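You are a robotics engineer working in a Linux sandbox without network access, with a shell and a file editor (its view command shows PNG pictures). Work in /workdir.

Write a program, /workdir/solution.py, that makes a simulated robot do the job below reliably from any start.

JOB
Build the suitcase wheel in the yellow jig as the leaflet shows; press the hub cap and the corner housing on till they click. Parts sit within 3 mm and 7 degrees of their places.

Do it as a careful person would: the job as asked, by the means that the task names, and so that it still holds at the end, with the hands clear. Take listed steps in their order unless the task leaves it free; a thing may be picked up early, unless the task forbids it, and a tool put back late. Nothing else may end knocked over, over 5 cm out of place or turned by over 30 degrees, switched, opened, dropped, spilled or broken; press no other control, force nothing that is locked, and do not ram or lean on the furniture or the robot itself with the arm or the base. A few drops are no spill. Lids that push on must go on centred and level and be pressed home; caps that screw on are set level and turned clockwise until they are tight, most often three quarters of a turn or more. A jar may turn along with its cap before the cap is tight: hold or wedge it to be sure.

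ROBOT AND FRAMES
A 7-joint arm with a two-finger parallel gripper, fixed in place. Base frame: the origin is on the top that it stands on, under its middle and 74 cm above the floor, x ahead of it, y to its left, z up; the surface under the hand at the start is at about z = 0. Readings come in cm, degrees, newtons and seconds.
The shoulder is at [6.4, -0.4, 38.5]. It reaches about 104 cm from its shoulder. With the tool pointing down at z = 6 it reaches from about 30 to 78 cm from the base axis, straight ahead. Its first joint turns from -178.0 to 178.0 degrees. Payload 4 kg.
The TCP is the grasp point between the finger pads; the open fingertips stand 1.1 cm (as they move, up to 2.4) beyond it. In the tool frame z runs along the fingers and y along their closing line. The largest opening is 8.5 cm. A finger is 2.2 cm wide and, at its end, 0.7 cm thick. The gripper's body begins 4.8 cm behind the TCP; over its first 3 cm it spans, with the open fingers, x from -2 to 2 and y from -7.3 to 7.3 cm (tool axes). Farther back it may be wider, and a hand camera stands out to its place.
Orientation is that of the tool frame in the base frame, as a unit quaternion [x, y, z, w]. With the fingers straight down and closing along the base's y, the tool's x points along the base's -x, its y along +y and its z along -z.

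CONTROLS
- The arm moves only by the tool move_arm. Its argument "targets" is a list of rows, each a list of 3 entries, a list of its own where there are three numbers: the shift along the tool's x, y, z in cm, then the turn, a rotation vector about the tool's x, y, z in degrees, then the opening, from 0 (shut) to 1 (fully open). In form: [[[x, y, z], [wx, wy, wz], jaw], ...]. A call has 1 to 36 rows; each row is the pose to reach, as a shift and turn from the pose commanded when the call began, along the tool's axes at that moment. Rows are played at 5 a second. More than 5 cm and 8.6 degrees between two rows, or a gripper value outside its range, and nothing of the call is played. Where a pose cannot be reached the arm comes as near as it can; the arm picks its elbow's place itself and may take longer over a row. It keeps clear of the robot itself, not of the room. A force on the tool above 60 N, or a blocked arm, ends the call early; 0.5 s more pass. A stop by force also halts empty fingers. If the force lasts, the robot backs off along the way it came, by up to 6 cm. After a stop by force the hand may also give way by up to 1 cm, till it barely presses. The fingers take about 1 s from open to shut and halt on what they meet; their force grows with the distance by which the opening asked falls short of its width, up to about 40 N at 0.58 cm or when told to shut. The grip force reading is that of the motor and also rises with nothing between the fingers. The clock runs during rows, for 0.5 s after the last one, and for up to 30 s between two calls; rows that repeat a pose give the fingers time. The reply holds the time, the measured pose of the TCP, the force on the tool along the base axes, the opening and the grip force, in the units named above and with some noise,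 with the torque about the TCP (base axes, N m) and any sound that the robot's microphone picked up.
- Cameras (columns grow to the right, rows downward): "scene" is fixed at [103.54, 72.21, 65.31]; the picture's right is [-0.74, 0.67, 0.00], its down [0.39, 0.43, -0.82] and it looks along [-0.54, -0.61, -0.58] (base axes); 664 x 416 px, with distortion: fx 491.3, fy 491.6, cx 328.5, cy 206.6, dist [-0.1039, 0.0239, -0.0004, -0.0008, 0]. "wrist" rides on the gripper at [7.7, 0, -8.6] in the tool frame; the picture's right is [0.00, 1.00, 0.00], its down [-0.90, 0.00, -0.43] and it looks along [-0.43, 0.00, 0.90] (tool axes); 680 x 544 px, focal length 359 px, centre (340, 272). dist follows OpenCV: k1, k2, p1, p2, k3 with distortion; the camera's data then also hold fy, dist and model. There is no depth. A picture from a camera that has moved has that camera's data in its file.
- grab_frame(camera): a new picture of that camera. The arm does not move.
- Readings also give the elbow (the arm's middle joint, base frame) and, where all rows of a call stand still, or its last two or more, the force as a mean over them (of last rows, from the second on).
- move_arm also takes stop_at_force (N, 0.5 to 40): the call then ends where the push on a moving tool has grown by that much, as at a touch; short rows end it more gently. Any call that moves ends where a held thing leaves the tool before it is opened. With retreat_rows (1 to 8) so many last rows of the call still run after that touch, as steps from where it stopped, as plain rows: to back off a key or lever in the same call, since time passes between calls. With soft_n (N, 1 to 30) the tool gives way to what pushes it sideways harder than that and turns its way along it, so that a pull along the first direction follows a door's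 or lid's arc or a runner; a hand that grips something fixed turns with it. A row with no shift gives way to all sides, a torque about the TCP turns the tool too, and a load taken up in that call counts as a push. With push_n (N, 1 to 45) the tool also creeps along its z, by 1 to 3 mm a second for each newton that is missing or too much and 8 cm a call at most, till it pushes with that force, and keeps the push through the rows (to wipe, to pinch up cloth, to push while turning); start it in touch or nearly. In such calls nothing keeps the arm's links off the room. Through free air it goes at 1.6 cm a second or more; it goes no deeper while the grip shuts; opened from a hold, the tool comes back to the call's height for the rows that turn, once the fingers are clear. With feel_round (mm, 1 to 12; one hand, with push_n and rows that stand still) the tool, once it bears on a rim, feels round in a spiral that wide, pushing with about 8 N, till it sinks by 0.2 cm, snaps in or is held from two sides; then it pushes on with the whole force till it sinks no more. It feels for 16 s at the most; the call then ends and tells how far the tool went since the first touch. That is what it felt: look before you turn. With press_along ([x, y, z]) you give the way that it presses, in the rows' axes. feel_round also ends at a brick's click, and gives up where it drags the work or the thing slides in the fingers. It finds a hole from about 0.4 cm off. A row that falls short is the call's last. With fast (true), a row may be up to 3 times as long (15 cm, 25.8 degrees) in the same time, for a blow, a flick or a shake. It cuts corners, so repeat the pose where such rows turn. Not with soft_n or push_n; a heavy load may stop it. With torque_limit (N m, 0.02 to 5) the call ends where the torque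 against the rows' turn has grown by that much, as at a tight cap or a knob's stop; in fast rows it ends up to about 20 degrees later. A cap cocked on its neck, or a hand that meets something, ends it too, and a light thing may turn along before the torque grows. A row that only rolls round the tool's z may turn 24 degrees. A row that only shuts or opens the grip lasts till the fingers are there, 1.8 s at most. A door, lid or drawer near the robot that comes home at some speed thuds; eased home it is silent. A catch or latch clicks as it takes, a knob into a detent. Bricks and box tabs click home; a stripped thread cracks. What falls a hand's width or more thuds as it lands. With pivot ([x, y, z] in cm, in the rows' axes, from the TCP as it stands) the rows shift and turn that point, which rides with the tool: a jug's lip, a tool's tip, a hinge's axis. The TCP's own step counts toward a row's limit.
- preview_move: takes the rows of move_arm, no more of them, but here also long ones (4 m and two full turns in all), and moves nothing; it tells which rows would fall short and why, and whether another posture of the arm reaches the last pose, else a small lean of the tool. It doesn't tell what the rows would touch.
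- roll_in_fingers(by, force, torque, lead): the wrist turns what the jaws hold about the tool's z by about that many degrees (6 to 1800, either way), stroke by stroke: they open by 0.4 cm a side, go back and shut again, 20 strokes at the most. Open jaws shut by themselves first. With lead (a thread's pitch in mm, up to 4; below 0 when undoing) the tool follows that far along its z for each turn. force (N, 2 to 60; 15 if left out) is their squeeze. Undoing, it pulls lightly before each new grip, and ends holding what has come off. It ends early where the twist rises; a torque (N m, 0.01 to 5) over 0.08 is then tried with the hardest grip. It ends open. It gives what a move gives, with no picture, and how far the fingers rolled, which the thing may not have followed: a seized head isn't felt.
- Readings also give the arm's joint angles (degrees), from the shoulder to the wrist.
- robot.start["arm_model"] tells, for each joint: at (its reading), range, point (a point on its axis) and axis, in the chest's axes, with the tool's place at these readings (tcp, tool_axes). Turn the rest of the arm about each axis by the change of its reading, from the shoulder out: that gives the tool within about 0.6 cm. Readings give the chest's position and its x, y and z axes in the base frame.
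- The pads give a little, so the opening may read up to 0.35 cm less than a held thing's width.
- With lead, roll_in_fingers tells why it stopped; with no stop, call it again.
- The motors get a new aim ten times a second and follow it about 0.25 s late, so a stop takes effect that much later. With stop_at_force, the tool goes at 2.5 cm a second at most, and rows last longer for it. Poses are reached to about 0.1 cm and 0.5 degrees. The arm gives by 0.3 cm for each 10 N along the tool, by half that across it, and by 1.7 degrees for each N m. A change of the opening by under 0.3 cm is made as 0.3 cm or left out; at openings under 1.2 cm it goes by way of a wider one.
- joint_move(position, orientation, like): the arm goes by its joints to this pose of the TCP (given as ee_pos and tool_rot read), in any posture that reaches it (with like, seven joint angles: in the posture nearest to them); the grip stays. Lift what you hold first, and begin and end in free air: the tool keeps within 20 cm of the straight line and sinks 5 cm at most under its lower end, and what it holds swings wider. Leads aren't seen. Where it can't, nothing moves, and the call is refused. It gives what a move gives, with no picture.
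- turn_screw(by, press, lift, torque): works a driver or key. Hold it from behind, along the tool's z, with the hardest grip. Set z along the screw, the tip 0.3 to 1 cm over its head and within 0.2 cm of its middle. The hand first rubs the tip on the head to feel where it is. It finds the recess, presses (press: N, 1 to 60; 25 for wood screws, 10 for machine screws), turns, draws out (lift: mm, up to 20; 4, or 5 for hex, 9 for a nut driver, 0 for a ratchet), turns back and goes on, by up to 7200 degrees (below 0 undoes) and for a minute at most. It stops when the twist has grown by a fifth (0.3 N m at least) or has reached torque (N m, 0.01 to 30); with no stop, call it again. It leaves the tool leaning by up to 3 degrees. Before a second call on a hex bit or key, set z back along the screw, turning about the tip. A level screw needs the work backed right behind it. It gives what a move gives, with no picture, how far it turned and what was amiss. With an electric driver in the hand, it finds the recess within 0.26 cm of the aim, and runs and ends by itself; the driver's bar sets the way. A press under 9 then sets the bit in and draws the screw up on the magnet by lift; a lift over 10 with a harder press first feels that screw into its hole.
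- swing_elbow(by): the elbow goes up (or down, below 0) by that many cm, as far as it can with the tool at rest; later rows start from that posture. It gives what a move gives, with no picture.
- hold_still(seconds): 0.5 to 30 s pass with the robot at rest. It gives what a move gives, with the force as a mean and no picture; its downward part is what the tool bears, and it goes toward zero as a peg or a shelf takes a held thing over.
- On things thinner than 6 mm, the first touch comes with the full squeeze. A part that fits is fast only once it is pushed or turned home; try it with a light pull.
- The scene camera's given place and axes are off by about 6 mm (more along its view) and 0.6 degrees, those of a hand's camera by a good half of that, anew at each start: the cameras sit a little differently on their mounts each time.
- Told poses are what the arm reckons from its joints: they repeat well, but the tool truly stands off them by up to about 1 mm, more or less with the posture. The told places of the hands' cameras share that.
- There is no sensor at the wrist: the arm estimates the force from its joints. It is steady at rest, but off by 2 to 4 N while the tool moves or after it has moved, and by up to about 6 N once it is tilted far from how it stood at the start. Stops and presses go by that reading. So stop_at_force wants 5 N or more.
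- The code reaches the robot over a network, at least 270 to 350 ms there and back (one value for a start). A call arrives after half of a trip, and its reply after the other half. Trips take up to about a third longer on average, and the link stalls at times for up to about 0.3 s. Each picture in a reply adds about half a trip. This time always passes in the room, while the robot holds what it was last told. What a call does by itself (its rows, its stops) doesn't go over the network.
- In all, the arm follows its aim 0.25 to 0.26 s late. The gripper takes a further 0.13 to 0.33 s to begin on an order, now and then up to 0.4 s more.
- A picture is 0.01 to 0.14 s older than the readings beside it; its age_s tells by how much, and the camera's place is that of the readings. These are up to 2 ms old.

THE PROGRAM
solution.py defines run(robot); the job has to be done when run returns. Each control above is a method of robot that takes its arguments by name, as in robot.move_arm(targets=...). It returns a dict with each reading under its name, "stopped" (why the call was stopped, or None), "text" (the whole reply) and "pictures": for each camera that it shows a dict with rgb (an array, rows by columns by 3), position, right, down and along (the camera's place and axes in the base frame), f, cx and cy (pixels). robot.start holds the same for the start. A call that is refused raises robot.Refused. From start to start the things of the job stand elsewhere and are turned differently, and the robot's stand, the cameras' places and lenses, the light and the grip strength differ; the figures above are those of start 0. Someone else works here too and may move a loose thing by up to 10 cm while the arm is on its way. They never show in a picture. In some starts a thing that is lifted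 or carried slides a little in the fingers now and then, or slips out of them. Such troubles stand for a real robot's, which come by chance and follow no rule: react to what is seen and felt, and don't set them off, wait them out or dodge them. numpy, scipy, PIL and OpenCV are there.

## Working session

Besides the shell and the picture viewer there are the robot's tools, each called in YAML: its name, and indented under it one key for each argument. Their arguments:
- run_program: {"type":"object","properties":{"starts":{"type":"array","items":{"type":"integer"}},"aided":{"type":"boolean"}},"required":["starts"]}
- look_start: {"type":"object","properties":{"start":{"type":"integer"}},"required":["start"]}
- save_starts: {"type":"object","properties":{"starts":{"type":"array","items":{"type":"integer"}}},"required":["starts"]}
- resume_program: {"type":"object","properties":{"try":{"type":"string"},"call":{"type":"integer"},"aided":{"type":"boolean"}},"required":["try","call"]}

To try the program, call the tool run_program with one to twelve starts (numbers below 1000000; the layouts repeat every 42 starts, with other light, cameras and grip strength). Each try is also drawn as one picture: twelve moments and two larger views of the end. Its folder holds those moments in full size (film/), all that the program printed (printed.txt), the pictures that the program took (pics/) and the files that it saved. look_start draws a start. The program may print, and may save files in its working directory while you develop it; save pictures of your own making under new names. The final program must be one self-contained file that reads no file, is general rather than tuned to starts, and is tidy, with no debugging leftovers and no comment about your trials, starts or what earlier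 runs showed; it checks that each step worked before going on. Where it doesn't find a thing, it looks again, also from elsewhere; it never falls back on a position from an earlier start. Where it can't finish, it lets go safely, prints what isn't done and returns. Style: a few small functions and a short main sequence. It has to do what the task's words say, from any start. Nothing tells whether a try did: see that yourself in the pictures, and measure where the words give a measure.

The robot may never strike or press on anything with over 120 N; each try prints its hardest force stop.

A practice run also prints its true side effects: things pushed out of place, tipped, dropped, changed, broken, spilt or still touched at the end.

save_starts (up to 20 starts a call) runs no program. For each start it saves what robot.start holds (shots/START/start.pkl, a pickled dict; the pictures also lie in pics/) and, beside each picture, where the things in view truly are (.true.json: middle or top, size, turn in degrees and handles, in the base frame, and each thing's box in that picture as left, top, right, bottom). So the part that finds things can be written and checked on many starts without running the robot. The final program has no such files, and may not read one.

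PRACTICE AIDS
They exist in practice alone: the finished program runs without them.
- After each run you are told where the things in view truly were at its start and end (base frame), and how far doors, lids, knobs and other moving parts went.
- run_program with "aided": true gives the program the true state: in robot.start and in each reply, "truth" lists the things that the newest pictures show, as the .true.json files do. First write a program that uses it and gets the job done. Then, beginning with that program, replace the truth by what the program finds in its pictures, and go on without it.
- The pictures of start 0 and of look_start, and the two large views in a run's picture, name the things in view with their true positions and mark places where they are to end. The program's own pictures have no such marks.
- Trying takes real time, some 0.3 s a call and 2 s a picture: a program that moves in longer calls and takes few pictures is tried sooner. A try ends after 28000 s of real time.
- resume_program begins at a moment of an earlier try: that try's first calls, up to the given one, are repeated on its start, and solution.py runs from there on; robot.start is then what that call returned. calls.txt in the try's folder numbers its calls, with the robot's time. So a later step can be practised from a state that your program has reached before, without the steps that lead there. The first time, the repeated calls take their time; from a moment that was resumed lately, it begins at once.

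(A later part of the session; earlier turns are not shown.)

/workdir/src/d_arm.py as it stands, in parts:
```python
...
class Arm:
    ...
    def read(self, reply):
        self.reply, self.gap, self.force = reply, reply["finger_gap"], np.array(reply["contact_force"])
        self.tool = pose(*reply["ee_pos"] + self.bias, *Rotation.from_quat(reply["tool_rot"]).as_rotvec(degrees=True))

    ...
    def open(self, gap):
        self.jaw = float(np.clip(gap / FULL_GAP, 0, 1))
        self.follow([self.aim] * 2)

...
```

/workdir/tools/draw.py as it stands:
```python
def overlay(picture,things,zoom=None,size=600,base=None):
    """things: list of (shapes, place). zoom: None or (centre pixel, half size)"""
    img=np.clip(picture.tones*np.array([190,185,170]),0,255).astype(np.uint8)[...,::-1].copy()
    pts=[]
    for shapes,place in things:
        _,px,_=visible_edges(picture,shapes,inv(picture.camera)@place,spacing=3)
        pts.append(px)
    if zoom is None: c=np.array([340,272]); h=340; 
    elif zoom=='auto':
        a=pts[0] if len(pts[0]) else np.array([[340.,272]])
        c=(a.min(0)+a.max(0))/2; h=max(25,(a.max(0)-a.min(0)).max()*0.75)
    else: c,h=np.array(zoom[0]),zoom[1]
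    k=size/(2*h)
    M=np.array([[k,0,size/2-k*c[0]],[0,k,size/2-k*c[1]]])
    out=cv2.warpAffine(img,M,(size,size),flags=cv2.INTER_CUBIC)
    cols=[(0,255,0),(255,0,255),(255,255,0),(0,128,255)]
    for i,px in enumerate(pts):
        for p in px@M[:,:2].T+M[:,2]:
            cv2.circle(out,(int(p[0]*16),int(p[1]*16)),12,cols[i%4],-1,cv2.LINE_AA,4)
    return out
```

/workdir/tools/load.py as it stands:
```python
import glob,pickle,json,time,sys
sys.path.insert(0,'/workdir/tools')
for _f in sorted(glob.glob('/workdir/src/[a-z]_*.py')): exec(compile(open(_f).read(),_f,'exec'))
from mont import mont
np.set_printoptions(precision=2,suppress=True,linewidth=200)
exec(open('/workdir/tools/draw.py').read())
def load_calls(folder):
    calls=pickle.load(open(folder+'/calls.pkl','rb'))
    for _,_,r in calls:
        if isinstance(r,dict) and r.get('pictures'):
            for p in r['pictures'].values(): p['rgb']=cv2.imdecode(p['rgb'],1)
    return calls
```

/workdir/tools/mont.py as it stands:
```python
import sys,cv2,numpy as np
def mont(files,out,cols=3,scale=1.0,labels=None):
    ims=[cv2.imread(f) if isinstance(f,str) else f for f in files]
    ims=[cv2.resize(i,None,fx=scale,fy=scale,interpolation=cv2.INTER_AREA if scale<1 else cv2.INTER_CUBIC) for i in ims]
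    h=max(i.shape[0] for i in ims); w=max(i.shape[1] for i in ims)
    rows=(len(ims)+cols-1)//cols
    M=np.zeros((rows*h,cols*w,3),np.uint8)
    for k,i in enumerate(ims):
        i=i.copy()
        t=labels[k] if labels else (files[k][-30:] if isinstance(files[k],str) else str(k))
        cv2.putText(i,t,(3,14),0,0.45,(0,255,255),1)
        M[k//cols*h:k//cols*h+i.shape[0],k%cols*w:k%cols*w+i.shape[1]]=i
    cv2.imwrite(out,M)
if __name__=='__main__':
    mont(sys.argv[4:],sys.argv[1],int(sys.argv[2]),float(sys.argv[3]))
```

run_program:
  starts: [2,4]

```text
start 2: the program ran to its end; ended at 109 s after 65 calls; force stops 0; side effects: none; picture: runs/011_start2/film.png
truly, at the start (base frame, cm): axle pin middle [60.2, 4.3, 2.7], turned 10.0 degrees; spinner wheel middle [42.2, -23.2, 0.7], turned -3.0 degrees; ball bearing middle [43.5, -16.6, 0.3], turned 35.0 degrees; wheel fork middle [23.7, 1.8, 2.5], turned -142.0 degrees; ball bearing middle [76.0, 8.4, 0.3], turned -58.0 degrees; spinner wheel middle [69.9, -16.0, 0.7], turned -22.0 degrees; hub cap middle [57.7, -15.3, 0.6], turned -8.0 degrees; corner housing middle [67.8, 2.6, 2.8], turned 41.0 degrees
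truly, at the end (base frame, cm): axle pin middle [60.2, 4.1, 2.7], turned 10.0 degrees; spinner wheel middle [42.2, -23.2, 0.7], turned -3.0 degrees; ball bearing middle [43.5, -16.6, 0.3], turned 35.0 degrees; wheel fork middle [23.7, 1.8, 2.5], turned -142.0 degrees; ball bearing middle [76.0, 8.4, 0.3], turned -58.0 degrees; spinner wheel middle [69.9, -16.0, 0.7], turned -22.0 degrees; hub cap middle [57.7, -15.3, 0.6], turned -8.0 degrees; corner housing middle [67.8, 2.6, 2.8], turned 41.0 degrees; wheel leaflet middle [42.9, 19.9, 13.3], turned -2.0 degrees; fork board middle [21.0, -0.1, 1.3], turned 21.0 degrees
Traceback (most recent call last):
  File "solution.py", line 1001, in run
    _run(rec)
    ~~~~^^^^^
  File "solution.py", line 870, in run
    lower(arm, bench, part, take(arm, bench, part))
                            ~~~~^^^^^^^^^^^^^^^^^^
  File "solution.py", line 813, in take
    raise Trouble("it could not be picked up")
<run_path>.Trouble: it could not be picked up

start 4: the program ran to its end; ended at 177 s after 103 calls; force stops 0; side effects: sp fork is still touched; picture: runs/011_start4/film.png
truly, at the start (base frame, cm): axle pin middle [52.8, 39.7, 2.7], turned -25.0 degrees; spinner wheel middle [39.7, 39.1, 0.7], turned 4.0 degrees; ball bearing middle [61.3, 57.0, 0.3], turned -18.0 degrees; wheel fork middle [73.9, 35.3, 2.5], turned 55.0 degrees; ball bearing middle [33.5, 28.3, 0.3], turned 37.0 degrees; spinner wheel middle [37.3, 6.3, 0.7], turned -151.0 degrees; hub cap middle [65.0, 22.0, 0.6], turned 38.0 degrees; corner housing middle [53.6, 10.2, 2.8], turned -76.0 degrees
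truly, at the end (base frame, cm): spinner wheel middle [55.9, 30.4, 2.1], turned -1.0 degrees; ball bearing middle [61.3, 57.0, 0.3], turned -18.0 degrees; wheel fork middle [54.7, 27.9, 7.6], turned 69.0 degrees; ball bearing middle [56.0, 30.4, 6.5], turned 32.0 degrees; spinner wheel middle [37.3, 6.3, 0.7], turned -151.0 degrees; hub cap middle [65.0, 22.0, 0.6], turned 38.0 degrees; corner housing middle [53.6, 10.2, 2.8], turned -76.0 degrees; fork board middle [75.8, 37.9, 1.3], turned -142.0 degrees; wheel leaflet middle [73.8, 1.9, 13.3], turned -141.0 degrees
Traceback (most recent call last):
  File "solution.py", line 1001, in run
    _run(rec)
    ~~~~^^^^^
  File "solution.py", line 870, in run
    lower(arm, bench, part, take(arm, bench, part))
    ~~~~~^^^^^^^^^^^^^^^^^^^^^^^^^^^^^^^^^^^^^^^^^^
  File "solution.py", line 854, in lower
    raise Trouble("blocked")
<run_path>.Trouble: blocked
```

```bash
cd /workdir && cat runs/011_start4/log.txt | grep -v "picture" | cut -c1-230 | head -150
```

```text
#1 move n=3 t=1.4 p=[20.65, 41.52, 34.96] F=[0.3, 1.7, 0.6] gap=8.53 el=78 q7=106   err=[-2, -4, -6] 0.1
#2 move n=16 t=5.4 p=[20.65, 41.51, 34.96] F=[-0.6, 0.8, -0.8] gap=8.53 el=78 q7=4   err=[0, -1, 0] 0.3
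#4 move n=11 t=10.7 p=[54.64, 28.01, 35.05] F=[2.0, -1.4, -0.8] gap=8.53 el=76 q7=13   err=[-8, 7, -1] 0.2
#6 move n=7 t=15.8 p=[41.64, 21.65, 35.01] F=[-0.5, -0.6, 0.8] gap=8.53 el=80 q7=6   err=[2, -5, -5] 0.1
   notice housing[54.1 12.5]0.74; wheel[37.1  6.3]0.72; cap[64.7 22.1]0.65; bearing[33.3 28.4]0.59; wheel[39.6 39.1]0.76; pin[52.6 39.7]0.54
   grip axle pin at [52.63 39.74  0.07] polar [61.27 40.44  5.44 -0.    0.   -0.44]
#8 move n=2 t=19.2 p=[41.64, 21.65, 35.01] F=[-0.3, -0.6, 1.0] gap=2.6 el=80 q7=6   err=[2, -5, -5] 0.1
#9 move n=12 t=22.5 p=[52.66, 39.76, 10.97] F=[-0.3, 0.0, 1.2] gap=2.6 el=60 q7=13   err=[-4, 1, -5] 0.3
   notice housing[54.1 12.5]0.74; wheel[37.1  6.3]0.72; cap[64.7 22.1]0.65; bearing[33.3 28.4]0.59; wheel[39.6 39.1]0.76; pin[52.6 39.7]0.44
   measure axle pin [52.6  39.68  0.07] d [-0.03 -0.07  0.  ] tilt [ 0.31 -0.02] m 0.70
   grip axle pin at [52.6  39.68  0.07] polar [61.22 40.39  5.45  0.22  0.23 -0.39]
#11 move n=2 t=24.6 p=[52.67, 39.68, 11.02] F=[-0.2, 0.1, 1.0] gap=2.6 el=60 q7=13   err=[-3, -1, 0] 0.4
#12 move n=12 t=27.8 p=[52.72, 39.66, 5.89] F=[1.0, 1.1, 1.0] gap=2.6 el=57 q7=13 {'stop_at_force': 8}  err=[2, -3, -8] 0.2
   measure axle pin [52.6  39.65 -0.03] d [ 0.   -0.03 -0.1 ] tilt [0.32 0.02] m 0.77
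#14 move n=2 t=29.6 p=[52.68, 39.65, 5.65] F=[1.4, 1.0, 1.6] gap=2.6 el=57 q7=14   err=[-3, -1, -2] 0.2
#15 move n=3 t=31.1 p=[52.69, 39.64, 5.38] F=[0.5, 0.2, 1.2] gap=2.6 el=56 q7=14 {'stop_at_force': 6}  err=[-2, -2, 1] 0.2
#16 move n=2 t=33.0 p=[52.69, 39.64, 5.38] F=[0.6, 0.0, 1.4] gap=0.6 el=56 q7=14   err=[-2, -2, 1] 0.2
   track axle pin [ 0.06 -0.    5.39] d [-0.67 -0.94 -0.  ] [ 0.06 -0.    0.02] m 0.53
#18 move n=6 t=35.6 p=[52.7, 39.66, 7.36] F=[0.2, -1.7, 1.4] gap=0.6 el=58 q7=13   err=[-1, 0, -1] 0.2
   seat tool yaw in jig 180 [58.09 31.26  6.67  1.12 -1.07 13.62]
#19 move n=9 t=38.3 p=[55.71, 30.09, 12.24] F=[1.0, 0.6, 2.1] gap=0.6 el=63 q7=28   err=[-1, -3, 5] 0.2
   track axle pin [ 0.09 -0.    5.32] d [0.02 0.49 0.  ] [ 0.03 -0.   -0.07] m 0.63
   jig [55.77 30.31 -0.04] yaw -135.11 [ 0.26 -0.06] m 0.77
#21 move n=3 t=40.4 p=[55.8, 30.15, 7.55] F=[0.1, -0.3, -0.7] gap=0.6 el=60 q7=28   err=[-3, -2, 0] 0.2
   track axle pin [ 0.1  -0.    5.29] d [-0.12 -0.03 -0.  ] [ 0.02  0.   -0.03] m 0.60
   jig [55.79 30.31 -0.07] yaw -135.08 [ 0.22 -0.07] m 0.66
#23 move n=2 t=42.3 p=[55.8, 30.18, 7.05] F=[2.4, -1.3, 0.8] gap=0.6 el=60 q7=28   err=[-4, 2, -5] 0.3
#24 move n=8 t=44.8 p=[55.88, 30.27, 6.49] F=[1.2, -1.2, 0.2] gap=0.6 el=59 q7=28 {'stop_at_force': 8} stopped in row 8: the force on the tool changed by as much as was asked; the commanded pose now lies on the row's line, as far 
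ENDED AT axle pin [-0.1  -0.04  0.04] entry 0.25
   track axle pin [0.07 0.   5.29] d [-0.03  0.04  0.  ] [-0.03  0.   -0.  ] m 0.61
SEEN AT [-0.05 -0.03  0.08]
#26 move n=2 t=47.5 p=[55.88, 30.27, 6.49] F=[1.3, -0.8, -0.4] gap=1.48 el=59 q7=28   err=[0, 0, 0] 0.0
#27 move n=6 t=49.6 p=[55.88, 30.22, 13.53] F=[1.4, -0.4, 0.5] gap=1.48 el=64 q7=26   err=[0, -5, 4] 0.1
   jig [55.79 30.31 -0.08] yaw -135.10 [ 0.28 -0.1 ] m 0.75
   measure axle pin [55.77 30.34  1.09] d [-0.02  0.03 -0.03] tilt [ 0.22 -0.07] m 0.67
RESTS AT [-0.01 -0.04 -0.03] 0.67
   grip lower wheel at [39.55 39.06  0.1 ] polar [51.49 49.34  2.5  -0.    0.    0.66]
#29 move n=2 t=52.7 p=[55.87, 30.22, 13.49] F=[1.5, -0.5, 0.6] gap=6.63 el=64 q7=26   err=[-1, -5, 0] 0.0
#30 move n=9 t=55.4 p=[39.57, 38.98, 10.92] F=[0.9, -0.6, 1.5] gap=6.63 el=66 q7=15   err=[-6, -9, -10] 0.1
   notice housing[54.1 12.5]0.74; wheel[37.1  6.3]0.72; cap[64.7 22.1]0.65; bearing[33.3 28.2]0.74; wheel[39.6 39.1]0.79
   measure lower wheel [39.59 39.06 -0.  ] d [ 0.04  0.   -0.11] tilt [0.13 0.11] m 0.79
   grip lower wheel at [39.59 39.06 -0.  ] polar [51.53 49.31  2.39  0.02  0.17  0.69]
#32 move n=2 t=57.6 p=[39.6, 38.99, 10.94] F=[1.2, -0.4, 1.7] gap=6.63 el=66 q7=15   err=[-7, -9, -8] 0.4
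#33 move n=18 t=62.0 p=[39.66, 39.04, 2.87] F=[-0.3, -1.0, 0.6] gap=6.63 el=61 q7=18 {'stop_at_force': 8}  err=[-1, -4, -5] 0.4
   measure lower wheel [39.61 39.04  0.03] d [ 0.02 -0.02  0.03] tilt [0.48 0.45] m 0.66
#35 move n=2 t=63.8 p=[39.68, 39.01, 2.66] F=[1.0, 0.0, 0.8] gap=6.63 el=60 q7=18   err=[-3, -6, -9] 0.2
#36 move n=3 t=65.3 p=[39.7, 39.02, 2.38] F=[0.9, -0.6, -0.4] gap=6.63 el=60 q7=18 {'stop_at_force': 6}  err=[-1, -5, -7] 0.2
#37 move n=2 t=67.6 p=[39.71, 39.02, 2.4] F=[0.9, -0.8, -0.1] gap=4.84 el=60 q7=18   err=[0, -5, -5] 0.2
   track lower wheel [0.05 0.   2.4 ] d [-0.03 -0.61 -0.  ] [0.05 0.   0.01] m 0.60
#39 move n=6 t=70.3 p=[39.74, 39.06, 4.41] F=[0.2, 1.8, -2.0] gap=4.84 el=62 q7=17   err=[3, -1, -4] 0.2
   seat tool yaw in jig 180 [58.22 31.3   3.75  0.41 -0.4  13.6 ]
#40 move n=12 t=73.6 p=[55.84, 30.16, 10.72] F=[-0.7, 0.9, -1.0] gap=4.84 el=62 q7=26   err=[-2, -8, -1] 0.4
   track lower wheel [0.05 0.   2.41] d [ 0.02  0.07 -0.  ] [-0.  0.  0.] m 0.61
   jig [55.78 30.3  -0.04] yaw -135.07 [ 0.19 -0.11] m 0.72
#42 move n=2 t=75.5 p=[55.85, 30.19, 9.52] F=[1.2, -1.0, 0.4] gap=4.84 el=62 q7=26   err=[2, -5, -5] 0.4
   track lower wheel [0.05 0.   2.41] d [ 0.01 -0.02 -0.  ] [-0. -0.  0.] m 0.61
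   jig [55.78 30.32 -0.06] yaw -135.11 [ 0.24 -0.09] m 0.67
#44 move n=2 t=77.4 p=[55.86, 30.21, 9.07] F=[1.4, -1.1, 1.5] gap=4.84 el=61 q7=26   err=[2, -5, -8] 0.4
#45 move n=30 t=84.2 p=[55.86, 30.24, 3.83] F=[0.2, 0.5, 0.6] gap=4.84 el=58 q7=28 {'stop_at_force': 8} stopped in row 30: the force on the tool changed by as much as was asked; the commanded pose now lies on the row's line, as fa
ENDED AT lower wheel [-0.02  0.06  0.04] entry 4.960000000000001
   track lower wheel [-0.01  0.    2.44] d [-0.05 -1.38 -0.  ] [-0.06 -0.    0.03] m 0.40
SEEN AT [0.05 0.01 0.04]
#47 move n=2 t=86.5 p=[55.87, 30.25, 3.85] F=[0.0, 0.4, 1.2] gap=5.95 el=58 q7=28   err=[1, 1, 2] 0.0
#48 move n=6 t=88.5 p=[55.85, 30.23, 10.84] F=[0.3, -0.5, -1.9] gap=5.95 el=62 q7=26   err=[-1, -1, 1] 0.1
   jig [55.77 30.31 -0.04] yaw -135.09 [ 0.11 -0.15] m 0.70
   measure lower wheel [55.77 30.32  1.44] d [-0.    0.01  0.06] tilt [0.28 0.1 ] m 0.59
RESTS AT [-0.   -0.01  0.06] 0.59
   grip lower bearing at [33.26 28.23 -0.11] polar [39.43 46.02  2.59 -0.35  4.99  3.98]
#50 move n=2 t=90.9 p=[55.85, 30.23, 10.8] F=[0.4, -0.5, -1.9] gap=3.48 el=62 q7=26   err=[-1, -1, -3] 0.0
#51 move n=12 t=94.1 p=[33.44, 28.25, 11.06] F=[0.8, 0.6, -0.9] gap=3.48 el=70 q7=20   err=[-2, -13, 4] 0.3
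   notice housing[54.1 12.5]0.74; wheel[37.1  6.3]0.72; cap[64.7 22.1]0.65; bearing[33.4 28.3]0.65
   measure lower bearing [33.35 28.34  0.02] d [0.09 0.1  0.13] tilt [ 0.04 -0.  ] m 0.66
   grip lower bearing at [33.35 28.34  0.02] polar [39.57 46.03  2.73 -0.32  5.01  3.97]
#53 move n=2 t=96.1 p=[33.59, 28.41, 11.09] F=[-0.1, -0.6, -0.2] gap=3.48 el=70 q7=20   err=[4, -8, 7] 0.3
#54 move n=17 t=100.3 p=[33.53, 28.37, 3.35] F=[0.5, 0.8, 1.4] gap=3.48 el=64 q7=22 {'stop_at_force': 8}  err=[-2, -12, 10] 0.3
   measure lower bearing [33.36 28.33  0.01] d [ 0.   -0.01 -0.01] tilt [ 0.07 -0.07] m 0.76
#56 move n=2 t=102.1 p=[33.54, 28.45, 3.1] F=[0.3, 0.3, 0.3] gap=3.48 el=64 q7=22   err=[-1, -3, 7] 0.2
#57 move n=3 t=103.6 p=[33.5, 28.44, 2.82] F=[-1.0, 0.7, 0.2] gap=3.48 el=64 q7=22 {'stop_at_force': 6}  err=[-5, -4, 9] 0.2
#58 move n=2 t=105.5 p=[33.54, 28.54, 3.05] F=[-1.7, 1.6, 3.9] gap=0.0 el=64 q7=22   err=[-1, 6, 32] 0.5
   track lower bearing [0.05 0.34 2.72] d [ 0.03 -0.11 -0.  ] [-0.    0.34  0.01] m 0.18
#60 move n=2 t=108.3 p=[33.52, 28.52, 3.04] F=[-0.8, 0.9, -1.4] gap=3.48 el=64 q7=22   err=[-3, 4, 31] 0.5
   grip lower bearing at [33.36 28.34  0.04] polar [39.58 46.03  2.74 -0.35  4.99  3.97]
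#61 move n=2 t=109.6 p=[33.52, 28.52, 3.05] F=[-0.8, 0.7, -1.5] gap=3.48 el=64 q7=22   err=[-3, 4, 32] 0.5
#62 move n=8 t=112.1 p=[33.53, 28.46, 11.11] F=[0.7, -0.1, 0.4] gap=3.48 el=70 q7=18   err=[-2, -3, 9] 0.3
   notice housing[54.1 12.5]0.74; wheel[37.1  6.3]0.72; cap[64.7 22.1]0.65; bearing[33.2 28.4]0.64
   measure lower bearing [33.21 28.44  0.12] d [-0.15  0.1   0.08] tilt [0.04 0.  ] m 0.66
   grip lower bearing at [33.21 28.44  0.12] polar [39.55 46.28  2.83 -0.3   5.02  3.72]
#64 move n=2 t=114.0 p=[33.41, 28.55, 11.12] F=[0.9, 0.8, 0.2] gap=3.48 el=70 q7=18   err=[0, -4, 10] 0.2
#65 move n=17 t=118.2 p=[33.39, 28.54, 3.41] F=[-0.5, -1.9, 0.0] gap=3.48 el=64 q7=19 {'stop_at_force': 8}  err=[-2, -5, 6] 0.2
   measure lower bearing [33.22 28.43  0.02] d [ 0.01 -0.02 -0.1 ] tilt [ 0.02 -0.07] m 0.77
#67 move n=2 t=120.1 p=[33.36, 28.56, 3.11] F=[-0.1, -1.6, -0.1] gap=3.48 el=64 q7=19   err=[-6, -1, 6] 0.3
#68 move n=3 t=121.5 p=[33.37, 28.57, 2.86] F=[0.4, -0.9, 0.2] gap=3.48 el=64 q7=19 {'stop_at_force': 6}  err=[-5, 0, 11] 0.3
#69 move n=2 t=123.5 p=[33.37, 28.56, 2.87] F=[0.2, -0.7, 0.1] gap=1.85 el=64 q7=19   err=[-5, -1, 12] 0.3
   track lower bearing [0.13 0.   2.87] d [ 0.05  0.56 -0.  ] [0.07 0.   0.16] m 0.70
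#71 move n=6 t=126.2 p=[33.33, 28.56, 4.83] F=[1.7, -0.6, -0.8] gap=1.85 el=65 q7=20   err=[-9, -1, 8] 0.3
   seat tool yaw in jig 180 [58.42 31.36  5.02 -1.17  5.41 13.56]
#72 move n=14 t=130.1 p=[55.99, 30.38, 11.55] F=[0.2, -0.4, 0.9] gap=1.85 el=60 q7=23   err=[1, -2, 5] 0.4
   track lower bearing [0.09 0.   2.92] d [ 0.   -0.03  0.  ] [-0.04  0.    0.05] m 0.73
   jig [55.8  30.31 -0.04] yaw -135.14 [ 0.14 -0.12] m 0.74
#74 move n=2 t=132.0 p=[56.0, 30.41, 10.41] F=[-0.6, 0.6, -0.4] gap=1.85 el=59 q7=23   err=[-4, -4, 6] 0.4
   track lower bearing [0.07 0.   2.95] d [ 0.02 -0.4  -0.  ] [-0.02  0.    0.03] m 0.73
   jig [55.79 30.33 -0.03] yaw -135.08 [ 0.12 -0.12] m 0.77
#76 move n=2 t=134.0 p=[55.99, 30.48, 10.01] F=[0.1, 0.9, 0.5] gap=1.85 el=59 q7=23   err=[-3, 2, 3] 0.2
#77 move n=29 t=136.8 p=[56.02, 30.54, 9.04] F=[1.0, 0.5, 2.1] gap=1.85 el=59 q7=23 {'stop_at_force': 8} stopped in row 10: the force on the tool changed by as much as was asked; the commanded pose now lies on the row's line, as f
ENDED AT lower bearing [-0.04 -0.06  3.91] entry 4.45
   track lower bearing [0.05 0.01 2.98] d [ 0.01 -0.29 -0.  ] [-0.02  0.    0.03] m 0.74
SEEN AT [-0.   -0.08  3.91]
#79 move n=2 t=139.1 p=[56.02, 30.54, 9.03] F=[1.2, 1.0, 0.4] gap=2.81 el=59 q7=23   err=[0, 0, -1] 0.0
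#80 move n=6 t=141.1 p=[56.0, 30.47, 16.0] F=[-0.5, -1.4, -1.1] gap=2.81 el=62 q7=22   err=[-2, -7, -4] 0.0
   jig [55.78 30.32 -0.02] yaw -135.09 [ 0.07 -0.17] m 0.73
   measure lower bearing [55.8  30.27  2.35] d [ 0.01 -0.04  0.18] tilt [ 0.09 -0.16] m 0.33
RESTS AT [0.02 0.04 0.18] 0.33
#82 move n=10 t=144.7 p=[41.62, 21.42, 34.98] F=[0.3, 0.5, 0.3] gap=2.81 el=80 q7=6   err=[-2, -25, -8] 0.6
   notice housing[54.1 12.5]0.76; wheel[37.1  6.3]0.72; cap[64.7 22.1]0.64
#84 move n=8 t=147.8 p=[57.86, 31.49, 34.88] F=[2.1, -0.3, 0.6] gap=2.81 el=76 q7=14   err=[-10, -12, -7] 0.4
   notice housing[54.1 12.5]0.76; wheel[37.1  6.3]0.72; cap[64.8 22.1]0.67; bearing[61.1 57.1]0.65; fork[75.2 37.5]0.59
   grip wheel fork at [75.18 37.55  2.47] polar [ 78.1   28.29   4.62   6.18 -13.67  24.32]
#86 move n=2 t=150.0 p=[57.86, 31.48, 34.9] F=[2.0, 0.0, 0.8] gap=3.69 el=76 q7=14   err=[-10, -13, -5] 0.4
#87 move n=11 t=153.1 p=[74.78, 37.08, 11.03] F=[-0.3, -1.0, 0.6] gap=3.69 el=49 q7=34   err=[-7, 5, 1] 0.3
   notice housing[54.1 12.5]0.76; wheel[37.1  6.3]0.72; cap[64.8 22.1]0.67; bearing[61.1 57.1]0.65; fork[75.3 37.6]0.52
   measure wheel fork [75.25 37.52  2.44] d [ 0.07 -0.02 -0.03] tilt [0.01 0.07] m 0.62
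   grip wheel fork at [75.25 37.52  2.44] polar [ 78.02  28.21   4.62   8.09 -18.22  24.05]
#89 move n=2 t=155.6 p=[74.77, 36.9, 11.03] F=[2.1, -0.2, 1.0] gap=3.69 el=53 q7=40   err=[-6, 0, 1] 0.3
#90 move n=13 t=159.0 p=[74.75, 36.96, 5.14] F=[0.9, -0.8, 0.8] gap=3.69 el=49 q7=41 {'stop_at_force': 8}  err=[-8, 6, -1] 0.3
   measure wheel fork [75.36 37.57  2.59] d [0.11 0.04 0.16] tilt [-0.26 -0.41] m 0.48
#92 move n=2 t=160.9 p=[74.85, 36.94, 5.14] F=[1.2, -1.6, 0.7] gap=3.69 el=49 q7=41   err=[-7, 2, 4] 0.2
#93 move n=4 t=162.7 p=[74.85, 36.95, 4.8] F=[0.8, -1.9, 0.5] gap=3.69 el=49 q7=41 {'stop_at_force': 6}  err=[-7, 3, 0] 0.2
#94 move n=2 t=164.8 p=[74.85, 36.95, 4.82] F=[0.8, -2.1, 0.5] gap=2.13 el=49 q7=41   err=[-7, 3, 2] 0.2
   track wheel fork [0.05 0.01 2.33] d [ 0.17  0.54 -0.99] [ 0.03  0.01 -0.  ] m 0.48
#96 move n=5 t=167.2 p=[74.93, 36.99, 6.84] F=[0.3, -1.9, 0.9] gap=2.13 el=50 q7=40   err=[1, 7, 4] 0.2
   seat tool yaw in jig -167 [ 57.55  30.96   5.75   9.14 -17.29  26.89]
#97 move n=11 t=170.2 p=[55.39, 29.57, 11.57] F=[-0.1, 0.2, 1.4] gap=2.13 el=67 q7=58   err=[-4, -3, -5] 0.3
   track wheel fork [0.03 0.01 2.36] d [-0.05 -0.47 -0.16] [-0.02 -0.01  0.03] m 0.51
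   jig [55.81 30.32  0.01] yaw -135.08 [ 0.06 -0.12] m 0.74
#99 move n=2 t=172.1 p=[55.41, 29.55, 10.41] F=[-1.7, 0.3, 1.5] gap=2.13 el=66 q7=59   err=[-5, -6, -7] 0.6
   track wheel fork [-0.   -0.01  2.39] d [ 0.06 -0.46  0.03] [-0.03 -0.01  0.03] m 0.52
   jig [55.81 30.33 -0.01] yaw -135.11 [ 0.08 -0.15] m 0.71
#101 move n=2 t=174.0 p=[55.46, 29.56, 10.02] F=[-0.7, -0.8, 0.9] gap=2.13 el=66 q7=59   err=[-1, -5, -7] 0.4
#102 move n=26 t=175.9 p=[55.52, 29.58, 9.89] F=[0.7, -0.1, 2.9] gap=2.13 el=66 q7=59 {'stop_at_force': 8} stopped in row 5: the force on the tool changed by as much as was asked; the commanded pose now lies on the row's line, as 
ENDED AT wheel fork [-0.04  0.05  4.05] entry 3.8400000000000003
   track wheel fork [-0.    0.01  2.4 ] d [-0.24 -0.1   0.05] [-0.    0.01  0.01] m 0.53
SEEN AT [-0.04  0.05  4.07]
Traceback (most recent call last):
  File "solution.py", line 1001, in run
    _run(rec)
    ~~~~^^^^^
  File "solution.py", line 870, in run
    lower(arm, bench, part, take(arm, bench, part))
    ~~~~~^^^^^^^^^^^^^^^^^^^^^^^^^^^^^^^^^^^^^^^^^^
  File "solution.py", line 854, in lower
```

```bash
cd /workdir && cat runs/011_start2/log.txt | grep -v "picture" | cut -c1-200 | head -32
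```

```text
#1 move n=3 t=1.4 p=[37.45, -36.62, 35.01] F=[1.1, 0.6, 0.8] gap=8.53 el=76 q7=-128   err=[2, -1, 2] 0.0
#2 move n=19 t=6.0 p=[37.44, -36.64, 34.98] F=[1.2, -0.6, 1.3] gap=8.53 el=76 q7=-10   err=[-1, -2, -3] 0.4
#4 move n=9 t=9.9 p=[49.26, -8.33, 35.05] F=[0.4, 0.2, 0.1] gap=8.53 el=80 q7=-14   err=[-2, 3, 3] 0.3
#6 move n=4 t=13.6 p=[46.9, -7.42, 34.99] F=[1.7, 1.2, 0.5] gap=8.53 el=80 q7=-11   err=[3, -5, -3] 0.3
   notice housing[65.5  2.2]0.71; wheel[ 69.9 -16. ]0.65; cap[ 57.7 -15.3]0.66; bearing[ 43.5 -16.6]0.58; bearing[76.1  8.3]0.54; fork[21.6  0.1]0.55; wheel[ 42.2 -23.2]0.74; pin[60.3  4.3]0.44
   grip axle pin at [60.28  4.3  -0.04] polar [54.45  4.53  5.33 -0.    0.   -4.53]
#8 move n=2 t=17.2 p=[46.9, -7.42, 34.98] F=[1.9, 1.3, 0.5] gap=2.64 el=80 q7=-11   err=[3, -5, -4] 0.3
#9 move n=12 t=20.4 p=[60.15, 4.35, 10.94] F=[0.4, 0.6, 0.5] gap=2.64 el=62 q7=-29   err=[-2, -2, -5] 0.3
   notice housing[65.5  2.2]0.61; wheel[ 69.9 -16. ]0.65; cap[ 57.7 -15.3]0.66; bearing[ 43.5 -16.6]0.58; bearing[76.1  8.3]0.54; fork[21.6  0.1]0.55; wheel[ 42.2 -23.2]0.74; pin[60.1  4.1]0.40
   measure axle pin [60.07  4.15 -0.19] d [-0.21 -0.15 -0.15] tilt [ 0.11 -0.05] m 0.69
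   grip axle pin at [60.07  4.15 -0.19] polar [54.23  4.38  5.18  0.06  0.1  -4.38]
#11 move n=2 t=23.8 p=[59.96, 4.23, 10.94] F=[-0.1, -0.1, 0.2] gap=2.64 el=63 q7=-29   err=[-1, 2, -5] 0.3
#12 move n=12 t=27.0 p=[59.94, 4.15, 5.6] F=[0.4, -0.7, 1.1] gap=2.64 el=60 q7=-30 {'stop_at_force': 8}  err=[-3, -6, -7] 0.3
   measure axle pin [60.1   4.14 -0.14] d [ 0.04 -0.01  0.05] tilt [ 0.15 -0.12] m 0.68
#14 move n=2 t=28.8 p=[59.99, 4.16, 5.55] F=[0.4, -0.2, 1.3] gap=2.64 el=60 q7=-30   err=[-2, -4, 3] 0.4
#15 move n=3 t=30.2 p=[60.01, 4.16, 5.18] F=[0.6, 0.1, 1.2] gap=2.64 el=59 q7=-30 {'stop_at_force': 6}  err=[0, -4, -4] 0.4
#16 move n=2 t=32.2 p=[60.01, 4.15, 5.19] F=[1.4, -0.4, 1.0] gap=0.61 el=59 q7=-30   err=[0, -5, -3] 0.3
   track axle pin [-0.13 -0.1   5.29] d [-0.85  0.43  0.  ] [-0.13 -0.1  -0.08] m 0.28
#18 move n=2 t=34.6 p=[60.01, 4.16, 5.19] F=[1.4, -0.4, 0.9] gap=2.61 el=59 q7=-30   err=[0, -4, -3] 0.3
   grip axle pin at [60.07  4.15 -0.19] polar [54.23  4.38  5.18 -0.    0.   -4.38]
#19 move n=2 t=35.9 p=[60.01, 4.16, 5.19] F=[1.4, -0.5, 0.9] gap=2.61 el=59 q7=-30   err=[0, -4, -3] 0.3
#20 move n=8 t=38.4 p=[59.94, 4.19, 10.95] F=[0.9, -0.6, 1.1] gap=2.61 el=63 q7=-28   err=[-2, -2, -4] 0.3
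   notice housing[65.5  2.2]0.60; wheel[ 69.9 -16. ]0.65; cap[ 57.7 -15.3]0.66; bearing[ 43.5 -16.6]0.58; bearing[76.1  8.3]0.54; fork[21.6  0.1]0.55; wheel[ 42.2 -23.2]0.74; pin[60.1  4.1]0.38
   measure axle pin [60.06  4.1  -0.22] d [-0.01 -0.04 -0.03] tilt [ 0.04 -0.02] m 0.80
   grip axle pin at [60.06  4.1  -0.22] polar [54.22  4.34  5.15  0.02  0.04 -4.34]
#22 move n=2 t=41.3 p=[59.95, 4.19, 10.97] F=[0.9, -0.5, 1.2] gap=2.61 el=63 q7=-28   err=[-1, 2, -2] 0.3
#23 move n=12 t=44.5 p=[59.93, 4.15, 5.62] F=[0.9, -0.7, 0.5] gap=2.61 el=60 q7=-30 {'stop_at_force': 8}  err=[-3, -2, -2] 0.3
   measure axle pin [60.08  4.11 -0.15] d [0.02 0.01 0.08] tilt [ 0.08 -0.15] m 0.63
#25 move n=2 t=46.3 p=[59.97, 4.14, 5.53] F=[1.2, -0.2, 0.7] gap=2.61 el=60 q7=-30   err=[-1, -3, 2] 0.4
#26 move n=3 t=47.7 p=[59.92, 4.13, 5.24] F=[0.7, -0.1, 0.2] gap=2.61 el=59 q7=-30 {'stop_at_force': 6}  err=[-6, -4, 3] 0.4
#27 move n=2 t=49.6 p=[59.91, 4.12, 5.24] F=[0.8, -0.1, 0.9] gap=0.61 el=59 q7=-29   err=[-7, -5, 3] 0.2
   track axle pin [-0.05 -0.08  5.33] d [-0.83  0.86  0.01] [-0.05 -0.08 -0.04] m 0.31
```

View /workdir/runs/011_start4/ov1.jpg

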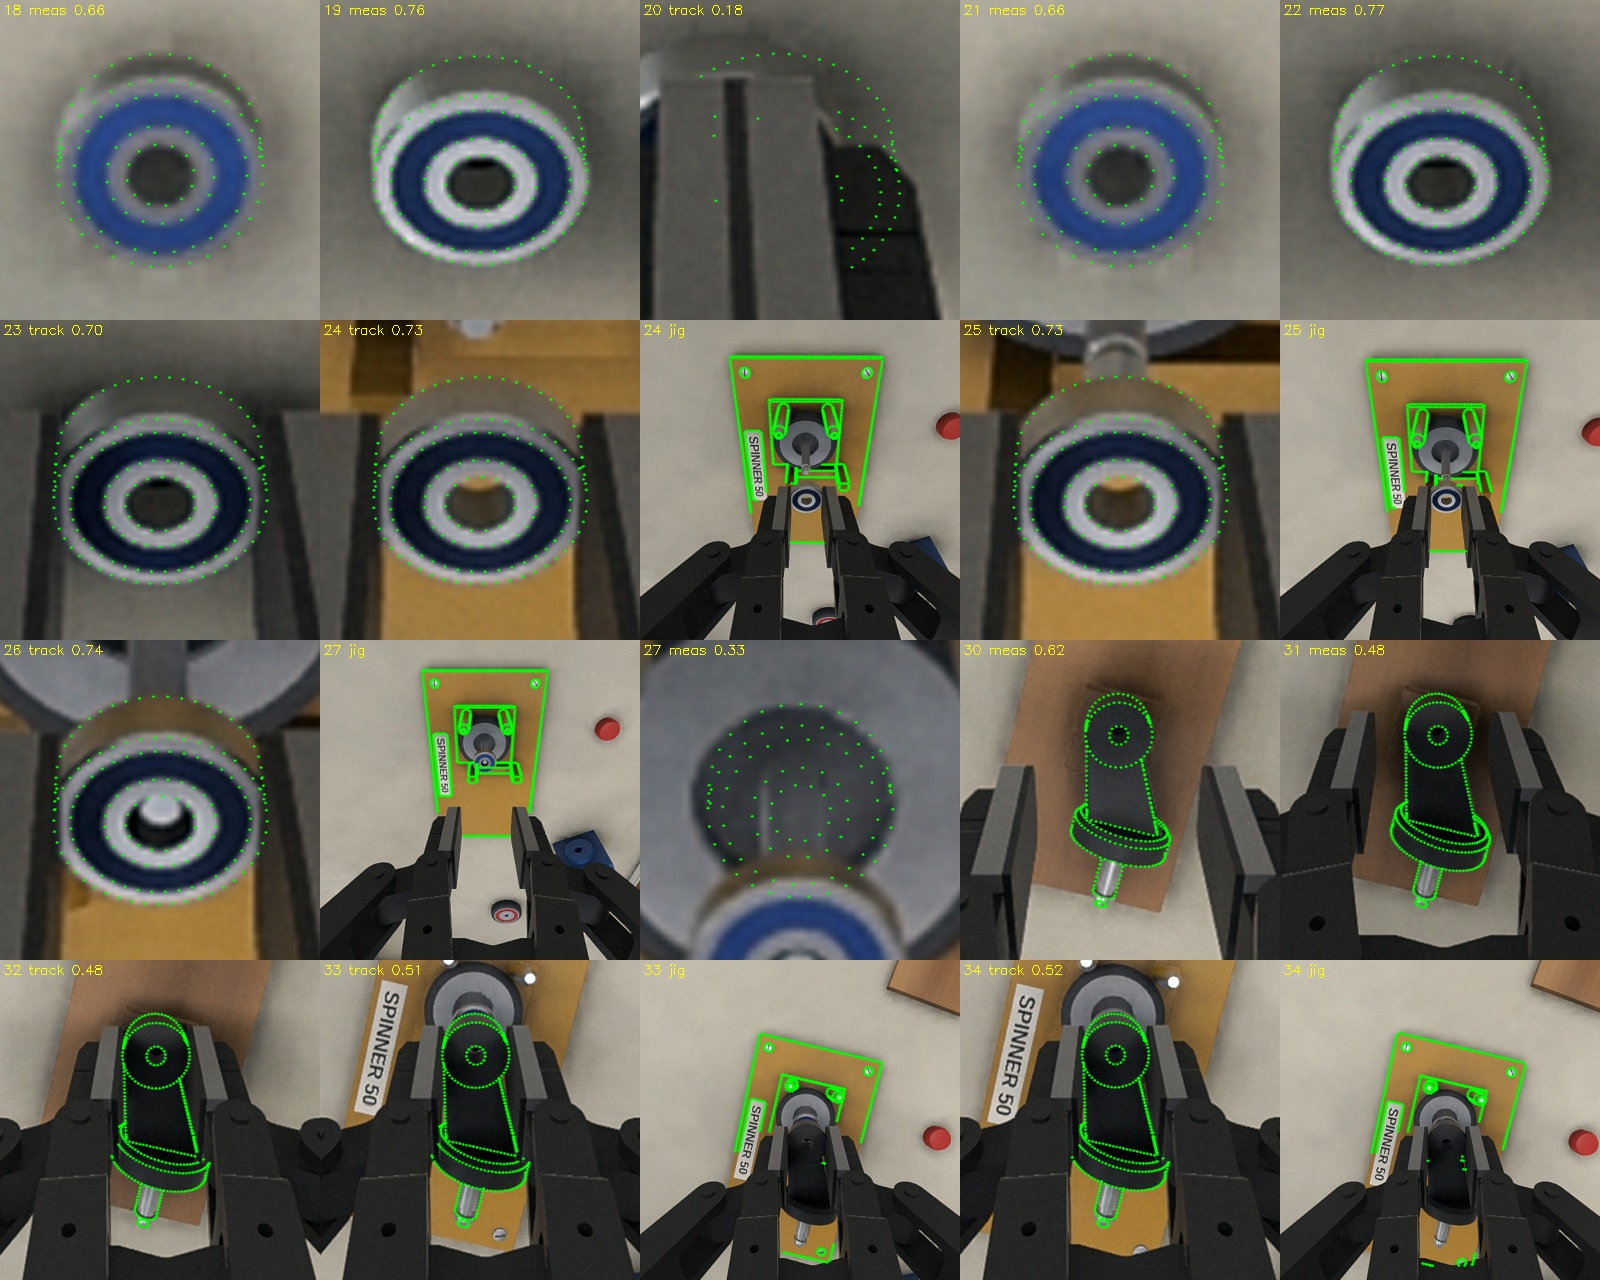

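```bash
cd /workdir && python - <<'E'
exec(open('tools/load.py').read())
c=load_calls('runs/011_start4')
for i in (24,77,102): print(c[i][2]['text'][:900]); print()
ims=[]
for i in (75,78,81,100):
    im=c[i][2]['pictures']['wrist']['rgb'][...,::-1]
    ims.append(im)
cv2.imwrite('/tmp/a.png',np.vstack([np.hstack([cv2.resize(im[150:450,190:490],(600,600),interpolation=cv2.INTER_CUBIC) for im in ims[k:k+2]]) for k in (0,2)]))
E
```

```text
clock: 44.8
ee_pos: [55.88, 30.27, 6.49]
tool_rot: [0.925, 0.38, -0.001, -0.008]
contact_force: [1.2, -1.2, 0.2]
torque: [0.05, 0.17, 0.07]
finger_gap: 0.6
gripper_force: 33.5
joint angles: [38.5, 59.9, 15.1, 76.5, -19.6, 46.1, 27.8]
elbow: [34.89, 22.3, 59.39]
joints allow a turn about the tool's z of: [230.0, -200.0]
chest position: [-0.0, -0.0, 38.48]
chest axes: [[1.0, 0.0, 0.0], [0.0, 1.0, 0.0], [0.0, 0.0, 1.0]]
stopped in row 8: the force on the tool changed by as much as was asked; the commanded pose now lies on the row's line, as far along as the tool got

clock: 136.8
ee_pos: [56.02, 30.54, 9.04]
tool_rot: [0.923, 0.381, -0.044, 0.017]
contact_force: [1.0, 0.5, 2.1]
torque: [-0.06, 0.3, 0.07]
finger_gap: 1.85
gripper_force: 35.2
joint angles: [39.4, 61.0, 15.9, 67.8, -14.9, 58.5, 22.6]
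elbow: [34.9, 23.0, 58.69]
joints allow a turn about the tool's z of: [220.0, -190.0]
chest position: [-0.0, -0.0, 38.48]
chest axes: [[1.0, 0.0, 0.0], [0.0, 1.0, 0.0], [0.0, 0.0, 1.0]]
stopped in row 10: the force on the tool changed by as much as was asked; the commanded pose now lies on the row's line, as far along as the tool got

clock: 175.9
ee_pos: [55.52, 29.58, 9.89]
tool_rot: [0.859, 0.478, 0.158, -0.09]
contact_force: [0.7, -0.1, 2.9]
torque: [-0.04, 0.19, -0.12]
finger_gap: 2.13
gripper_force: 34.9
joint angles: [20.4, 50.0, -6.5, 99.3, -26.8, 15.3, 59.4]
elbow: [36.3, 10.7, 65.61]
joints allow a turn about the tool's z of: [270.0, -200.0]
chest position: [-0.0, -0.0, 38.48]
chest axes: [[1.0, 0.0, 0.0], [0.0, 1.0, 0.0], [0.0, 0.0, 1.0]]
stopped in row 5: the force on the tool changed by as much as was asked; the commanded pose now lies on the row's line, as far along as the tool got
```

```bash
cd /workdir && sed -n 74,80p runs/011_start4/calls.txt | cut -c1-200; cat > solution.py <<'E'
import numpy as np, pickle
from scipy.spatial.transform import Rotation
def run(robot):
    r=robot.start
    R=Rotation.from_quat(r["tool_rot"]).as_matrix()
    down=R.T@np.array([0,0,-1.0])
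    def truth():
        g=robot.grab_frame(camera="wrist")
        return [ {k:v for k,v in t.items() if k not in("box","size")} for t in g["truth"] if abs(t["middle"][0]-56)<2]
    print(truth())
    for k in range(22):
        s=0.3 if k<1 else 0.1
        r=robot.move_arm(targets=[[list(down*s),[0,0,0],0]]*3)
        print(k,r["ee_pos"],r["contact_force"],r["stopped"])
        if r["contact_force"][2]>25: break
        if k in(7,10): print(truth())
    print(truth())
E
```

```text
74 132.0 s move_arm
75 132.5 s grab_frame
76 134.0 s move_arm
77 136.8 s move_arm
78 137.1 s grab_frame
79 139.1 s move_arm
80 141.1 s move_arm
```

resume_program:
  try: "runs/011_start4"
  call: 76
  aided: true

```text
start 4: the program crashed; ended at 135 s after 1 calls; force stops 0; side effects: sp bearing1 is still touched; picture: runs/012_start4/film.png
truly, at the start (base frame, cm): axle pin middle [52.8, 39.7, 2.7], turned -25.0 degrees; spinner wheel middle [39.7, 39.1, 0.7], turned 4.0 degrees; ball bearing middle [61.3, 57.0, 0.3], turned -18.0 degrees; wheel fork middle [73.9, 35.3, 2.5], turned 55.0 degrees; ball bearing middle [33.5, 28.3, 0.3], turned 37.0 degrees; spinner wheel middle [37.3, 6.3, 0.7], turned -151.0 degrees; hub cap middle [65.0, 22.0, 0.6], turned 38.0 degrees; corner housing middle [53.6, 10.2, 2.8], turned -76.0 degrees
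truly, at the end (base frame, cm): axle pin middle [55.9, 30.3, 3.8], turned -22.0 degrees; spinner wheel middle [55.9, 30.3, 2.1], turned -1.0 degrees; ball bearing middle [61.3, 57.0, 0.3], turned -18.0 degrees; wheel fork middle [73.9, 35.3, 2.5], turned 55.0 degrees; ball bearing middle [55.9, 30.4, 7.5], turned 32.0 degrees; spinner wheel middle [37.3, 6.3, 0.7], turned -151.0 degrees; hub cap middle [65.0, 22.0, 0.6], turned 38.0 degrees; corner housing middle [53.6, 10.2, 2.8], turned -76.0 degrees; fork board middle [75.9, 37.9, 1.3], turned -142.0 degrees; wheel leaflet middle [73.8, 1.9, 13.3], turned -141.0 degrees
Traceback (most recent call last):
  File "solution.py", line 10, in run
    print(truth())
          ~~~~~^^
  File "solution.py", line 9, in truth
    return [ {k:v for k,v in t.items() if k not in("box","size")} for t in g["truth"] if abs(t["middle"][0]-56)<2]
                                                                                             ~^^^^^^^^^^
KeyError: 'middle'
```

```bash
cd /workdir && python -c "
import json;d=json.load(open('shots/4/pics/000_scene.true.json'));print(d if isinstance(d,list) and 0 else (d[:2] if isinstance(d,list) else d))" | cut -c1-700; python - <<'E'
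s=open('/workdir/solution.py').read()
s=s.replace('''[ {k:v for k,v in t.items() if k not in("box","size")} for t in g["truth"] if abs(t["middle"][0]-56)<2]''','''[ {k:v for k,v in t.items() if "box" not in k and "size" not in k} for t in g["truth"] if "55." in str(t) and "30." in str(t)]''')
open('/workdir/solution.py','w').write(s)
E
```

```text
{'time_s': 0.0, 'things': [{'name': 'axle pin', 'centre': [52.8, 39.7, 2.7], 'size': [1.6, 1.6, 5.4], 'yaw': -25.0, 'tilt': 0, 'foot_top_z': [0.0, 5.5], 'box': [327, 233, 335, 241]}, {'name': 'spinner wheel', 'centre': [39.7, 39.1, 0.7], 'size': [5.0, 5.0, 1.3], 'yaw': 4.0, 'tilt': 0, 'foot_top_z': [0.0, 1.3], 'box': [321, 288, 346, 313]}, {'name': 'ball bearing', 'centre': [61.3, 57.0, 0.3], 'size': [1.9, 1.9, 0.6], 'yaw': -18.0, 'tilt': 0, 'foot_top_z': [0.0, 0.6], 'box': [245, 193, 254, 202]}, {'name': 'wheel fork', 'centre': [73.9, 35.3, 2.5], 'size': [3.4, 3.8, 7.3], 'yaw': 55.0, 'tilt': 90, 'foot_top_z': [0.8, 4.2], 'box': [335, 125, 363, 151]}, {'name': 'ball bearing', 'centre': [33.5
```

resume_program:
  try: "runs/011_start4"
  call: 76
  aided: true

```text
start 4: the program ran to its end; ended at 168 s after 26 calls; force stops 0; side effects: sp bearing1 is still touched; picture: runs/013_start4/film.png
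truly, at the start (base frame, cm): axle pin middle [52.8, 39.7, 2.7], turned -25.0 degrees; spinner wheel middle [39.7, 39.1, 0.7], turned 4.0 degrees; ball bearing middle [61.3, 57.0, 0.3], turned -18.0 degrees; wheel fork middle [73.9, 35.3, 2.5], turned 55.0 degrees; ball bearing middle [33.5, 28.3, 0.3], turned 37.0 degrees; spinner wheel middle [37.3, 6.3, 0.7], turned -151.0 degrees; hub cap middle [65.0, 22.0, 0.6], turned 38.0 degrees; corner housing middle [53.6, 10.2, 2.8], turned -76.0 degrees
truly, at the end (base frame, cm): axle pin middle [56.1, 30.5, 3.8], turned -22.0 degrees; spinner wheel middle [56.0, 30.4, 2.1], turned 0.0 degrees; ball bearing middle [61.3, 57.0, 0.3], turned -18.0 degrees; wheel fork middle [73.9, 35.3, 2.5], turned 55.0 degrees; ball bearing middle [56.3, 30.7, 6.3], turned 32.0 degrees; hub cap middle [65.0, 22.0, 0.6], turned 38.0 degrees; corner housing middle [53.6, 10.2, 2.8], turned -76.0 degrees; fork board middle [75.9, 37.9, 1.3], turned -142.0 degrees; wheel leaflet middle [73.8, 1.9, 13.3], turned -141.0 degrees
[{'name': 'axle pin', 'centre': [55.9, 30.3, 3.8], 'yaw': -22.0, 'tilt': 0, 'foot_top_z': [1.1, 6.6]}, {'name': 'spinner wheel', 'centre': [55.9, 30.3, 2.1], 'yaw': -1.0, 'tilt': 0, 'foot_top_z': [1.4, 2.7]}, {'name': 'ball bearing', 'centre': [55.9, 30.4, 7.5], 'yaw': 32.0, 'tilt': 0, 'foot_top_z': [7.2, 7.8]}]
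0 [56.0, 30.46, 9.74] [-0.6, 2.0, -0.5] None
1 [56.01, 30.47, 9.61] [-1.2, 1.8, -0.5] None
2 [56.0, 30.48, 9.53] [-0.9, 1.9, -0.2] None
3 [56.04, 30.47, 9.43] [-0.4, 1.7, -0.1] None
4 [56.01, 30.47, 9.34] [-0.9, 1.1, 0.6] None
5 [56.02, 30.47, 9.23] [-0.5, 1.2, 0.9] None
6 [56.04, 30.48, 9.19] [-0.3, 1.0, 2.3] None
7 [56.07, 30.49, 9.19] [-0.8, 0.6, 4.9] None
[{'name': 'axle pin', 'centre': [55.9, 30.3, 3.8], 'yaw': -22.0, 'tilt': 1, 'foot_top_z': [1.1, 6.6]}, {'name': 'spinner wheel', 'centre': [55.9, 30.3, 2.1], 'yaw': -1.0, 'tilt': 0, 'foot_top_z': [1.4, 2.7]}]
8 [56.06, 30.51, 9.19] [-0.6, 0.2, 6.0] None
9 [56.08, 30.56, 9.15] [-0.6, 0.4, 7.1] None
10 [56.1, 30.54, 9.15] [-0.6, 0.4, 7.1] None
[{'name': 'spinner wheel', 'centre': [55.9, 30.3, 2.1], 'yaw': -1.0, 'tilt': 0, 'foot_top_z': [1.4, 2.7]}]
11 [56.13, 30.55, 9.12] [0.1, 0.6, 8.2] None
12 [56.15, 30.56, 9.01] [0.2, 0.2, 9.1] None
13 [56.15, 30.57, 9.0] [0.1, 0.0, 10.1] None
14 [56.17, 30.6, 9.0] [-0.3, -0.1, 11.7] None
15 [56.23, 30.62, 9.0] [-0.8, 0.4, 13.4] None
16 [56.23, 30.65, 9.0] [-0.7, 0.1, 14.8] None
17 [56.26, 30.64, 8.98] [-0.8, 0.5, 15.9] None
18 [56.3, 30.63, 8.9] [-1.4, 0.2, 16.6] None
19 [56.33, 30.74, 8.88] [-1.5, -0.5, 17.7] None
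20 [56.35, 30.76, 8.87] [-1.5, -0.5, 18.9] None
21 [56.37, 30.75, 8.82] [-1.8, -0.2, 19.4] None
[]
```

```bash
cd /workdir && cat > solution.py <<'E'
import numpy as np, pickle
from scipy.spatial.transform import Rotation
def run(robot):
    r=robot.start
    R=Rotation.from_quat(r["tool_rot"]).as_matrix()
    cur=np.zeros(3)
    def go(ps,**k):
        nonlocal cur
        r=robot.move_arm(targets=[[list(R.T@(np.array(p)-cur)),[0,0,0],0] for p in ps],**k)
        cur=np.array(ps[-1],float)
        return r
    for dx,dy in [(0,-.08),(-.08,-.08),(-.12,0),(.08,0),(0,.08),(0,0),(0,-.15),(-.15,-.15)]:
        r=go([(dx,dy,0)]*2); a=r["ee_pos"]
        out=[]
        for z in (-.6,-.8,-1,-1.2,-1.5,-1.9):
            r=go([(dx,dy,z)]*3); out.append((r["ee_pos"],r["contact_force"][2]))
            if r["contact_force"][2]>5: break
        print((dx,dy),a,*out)
        go([(dx,dy,z/2),(dx,dy,0)])
E
```

```text
(no output)
```

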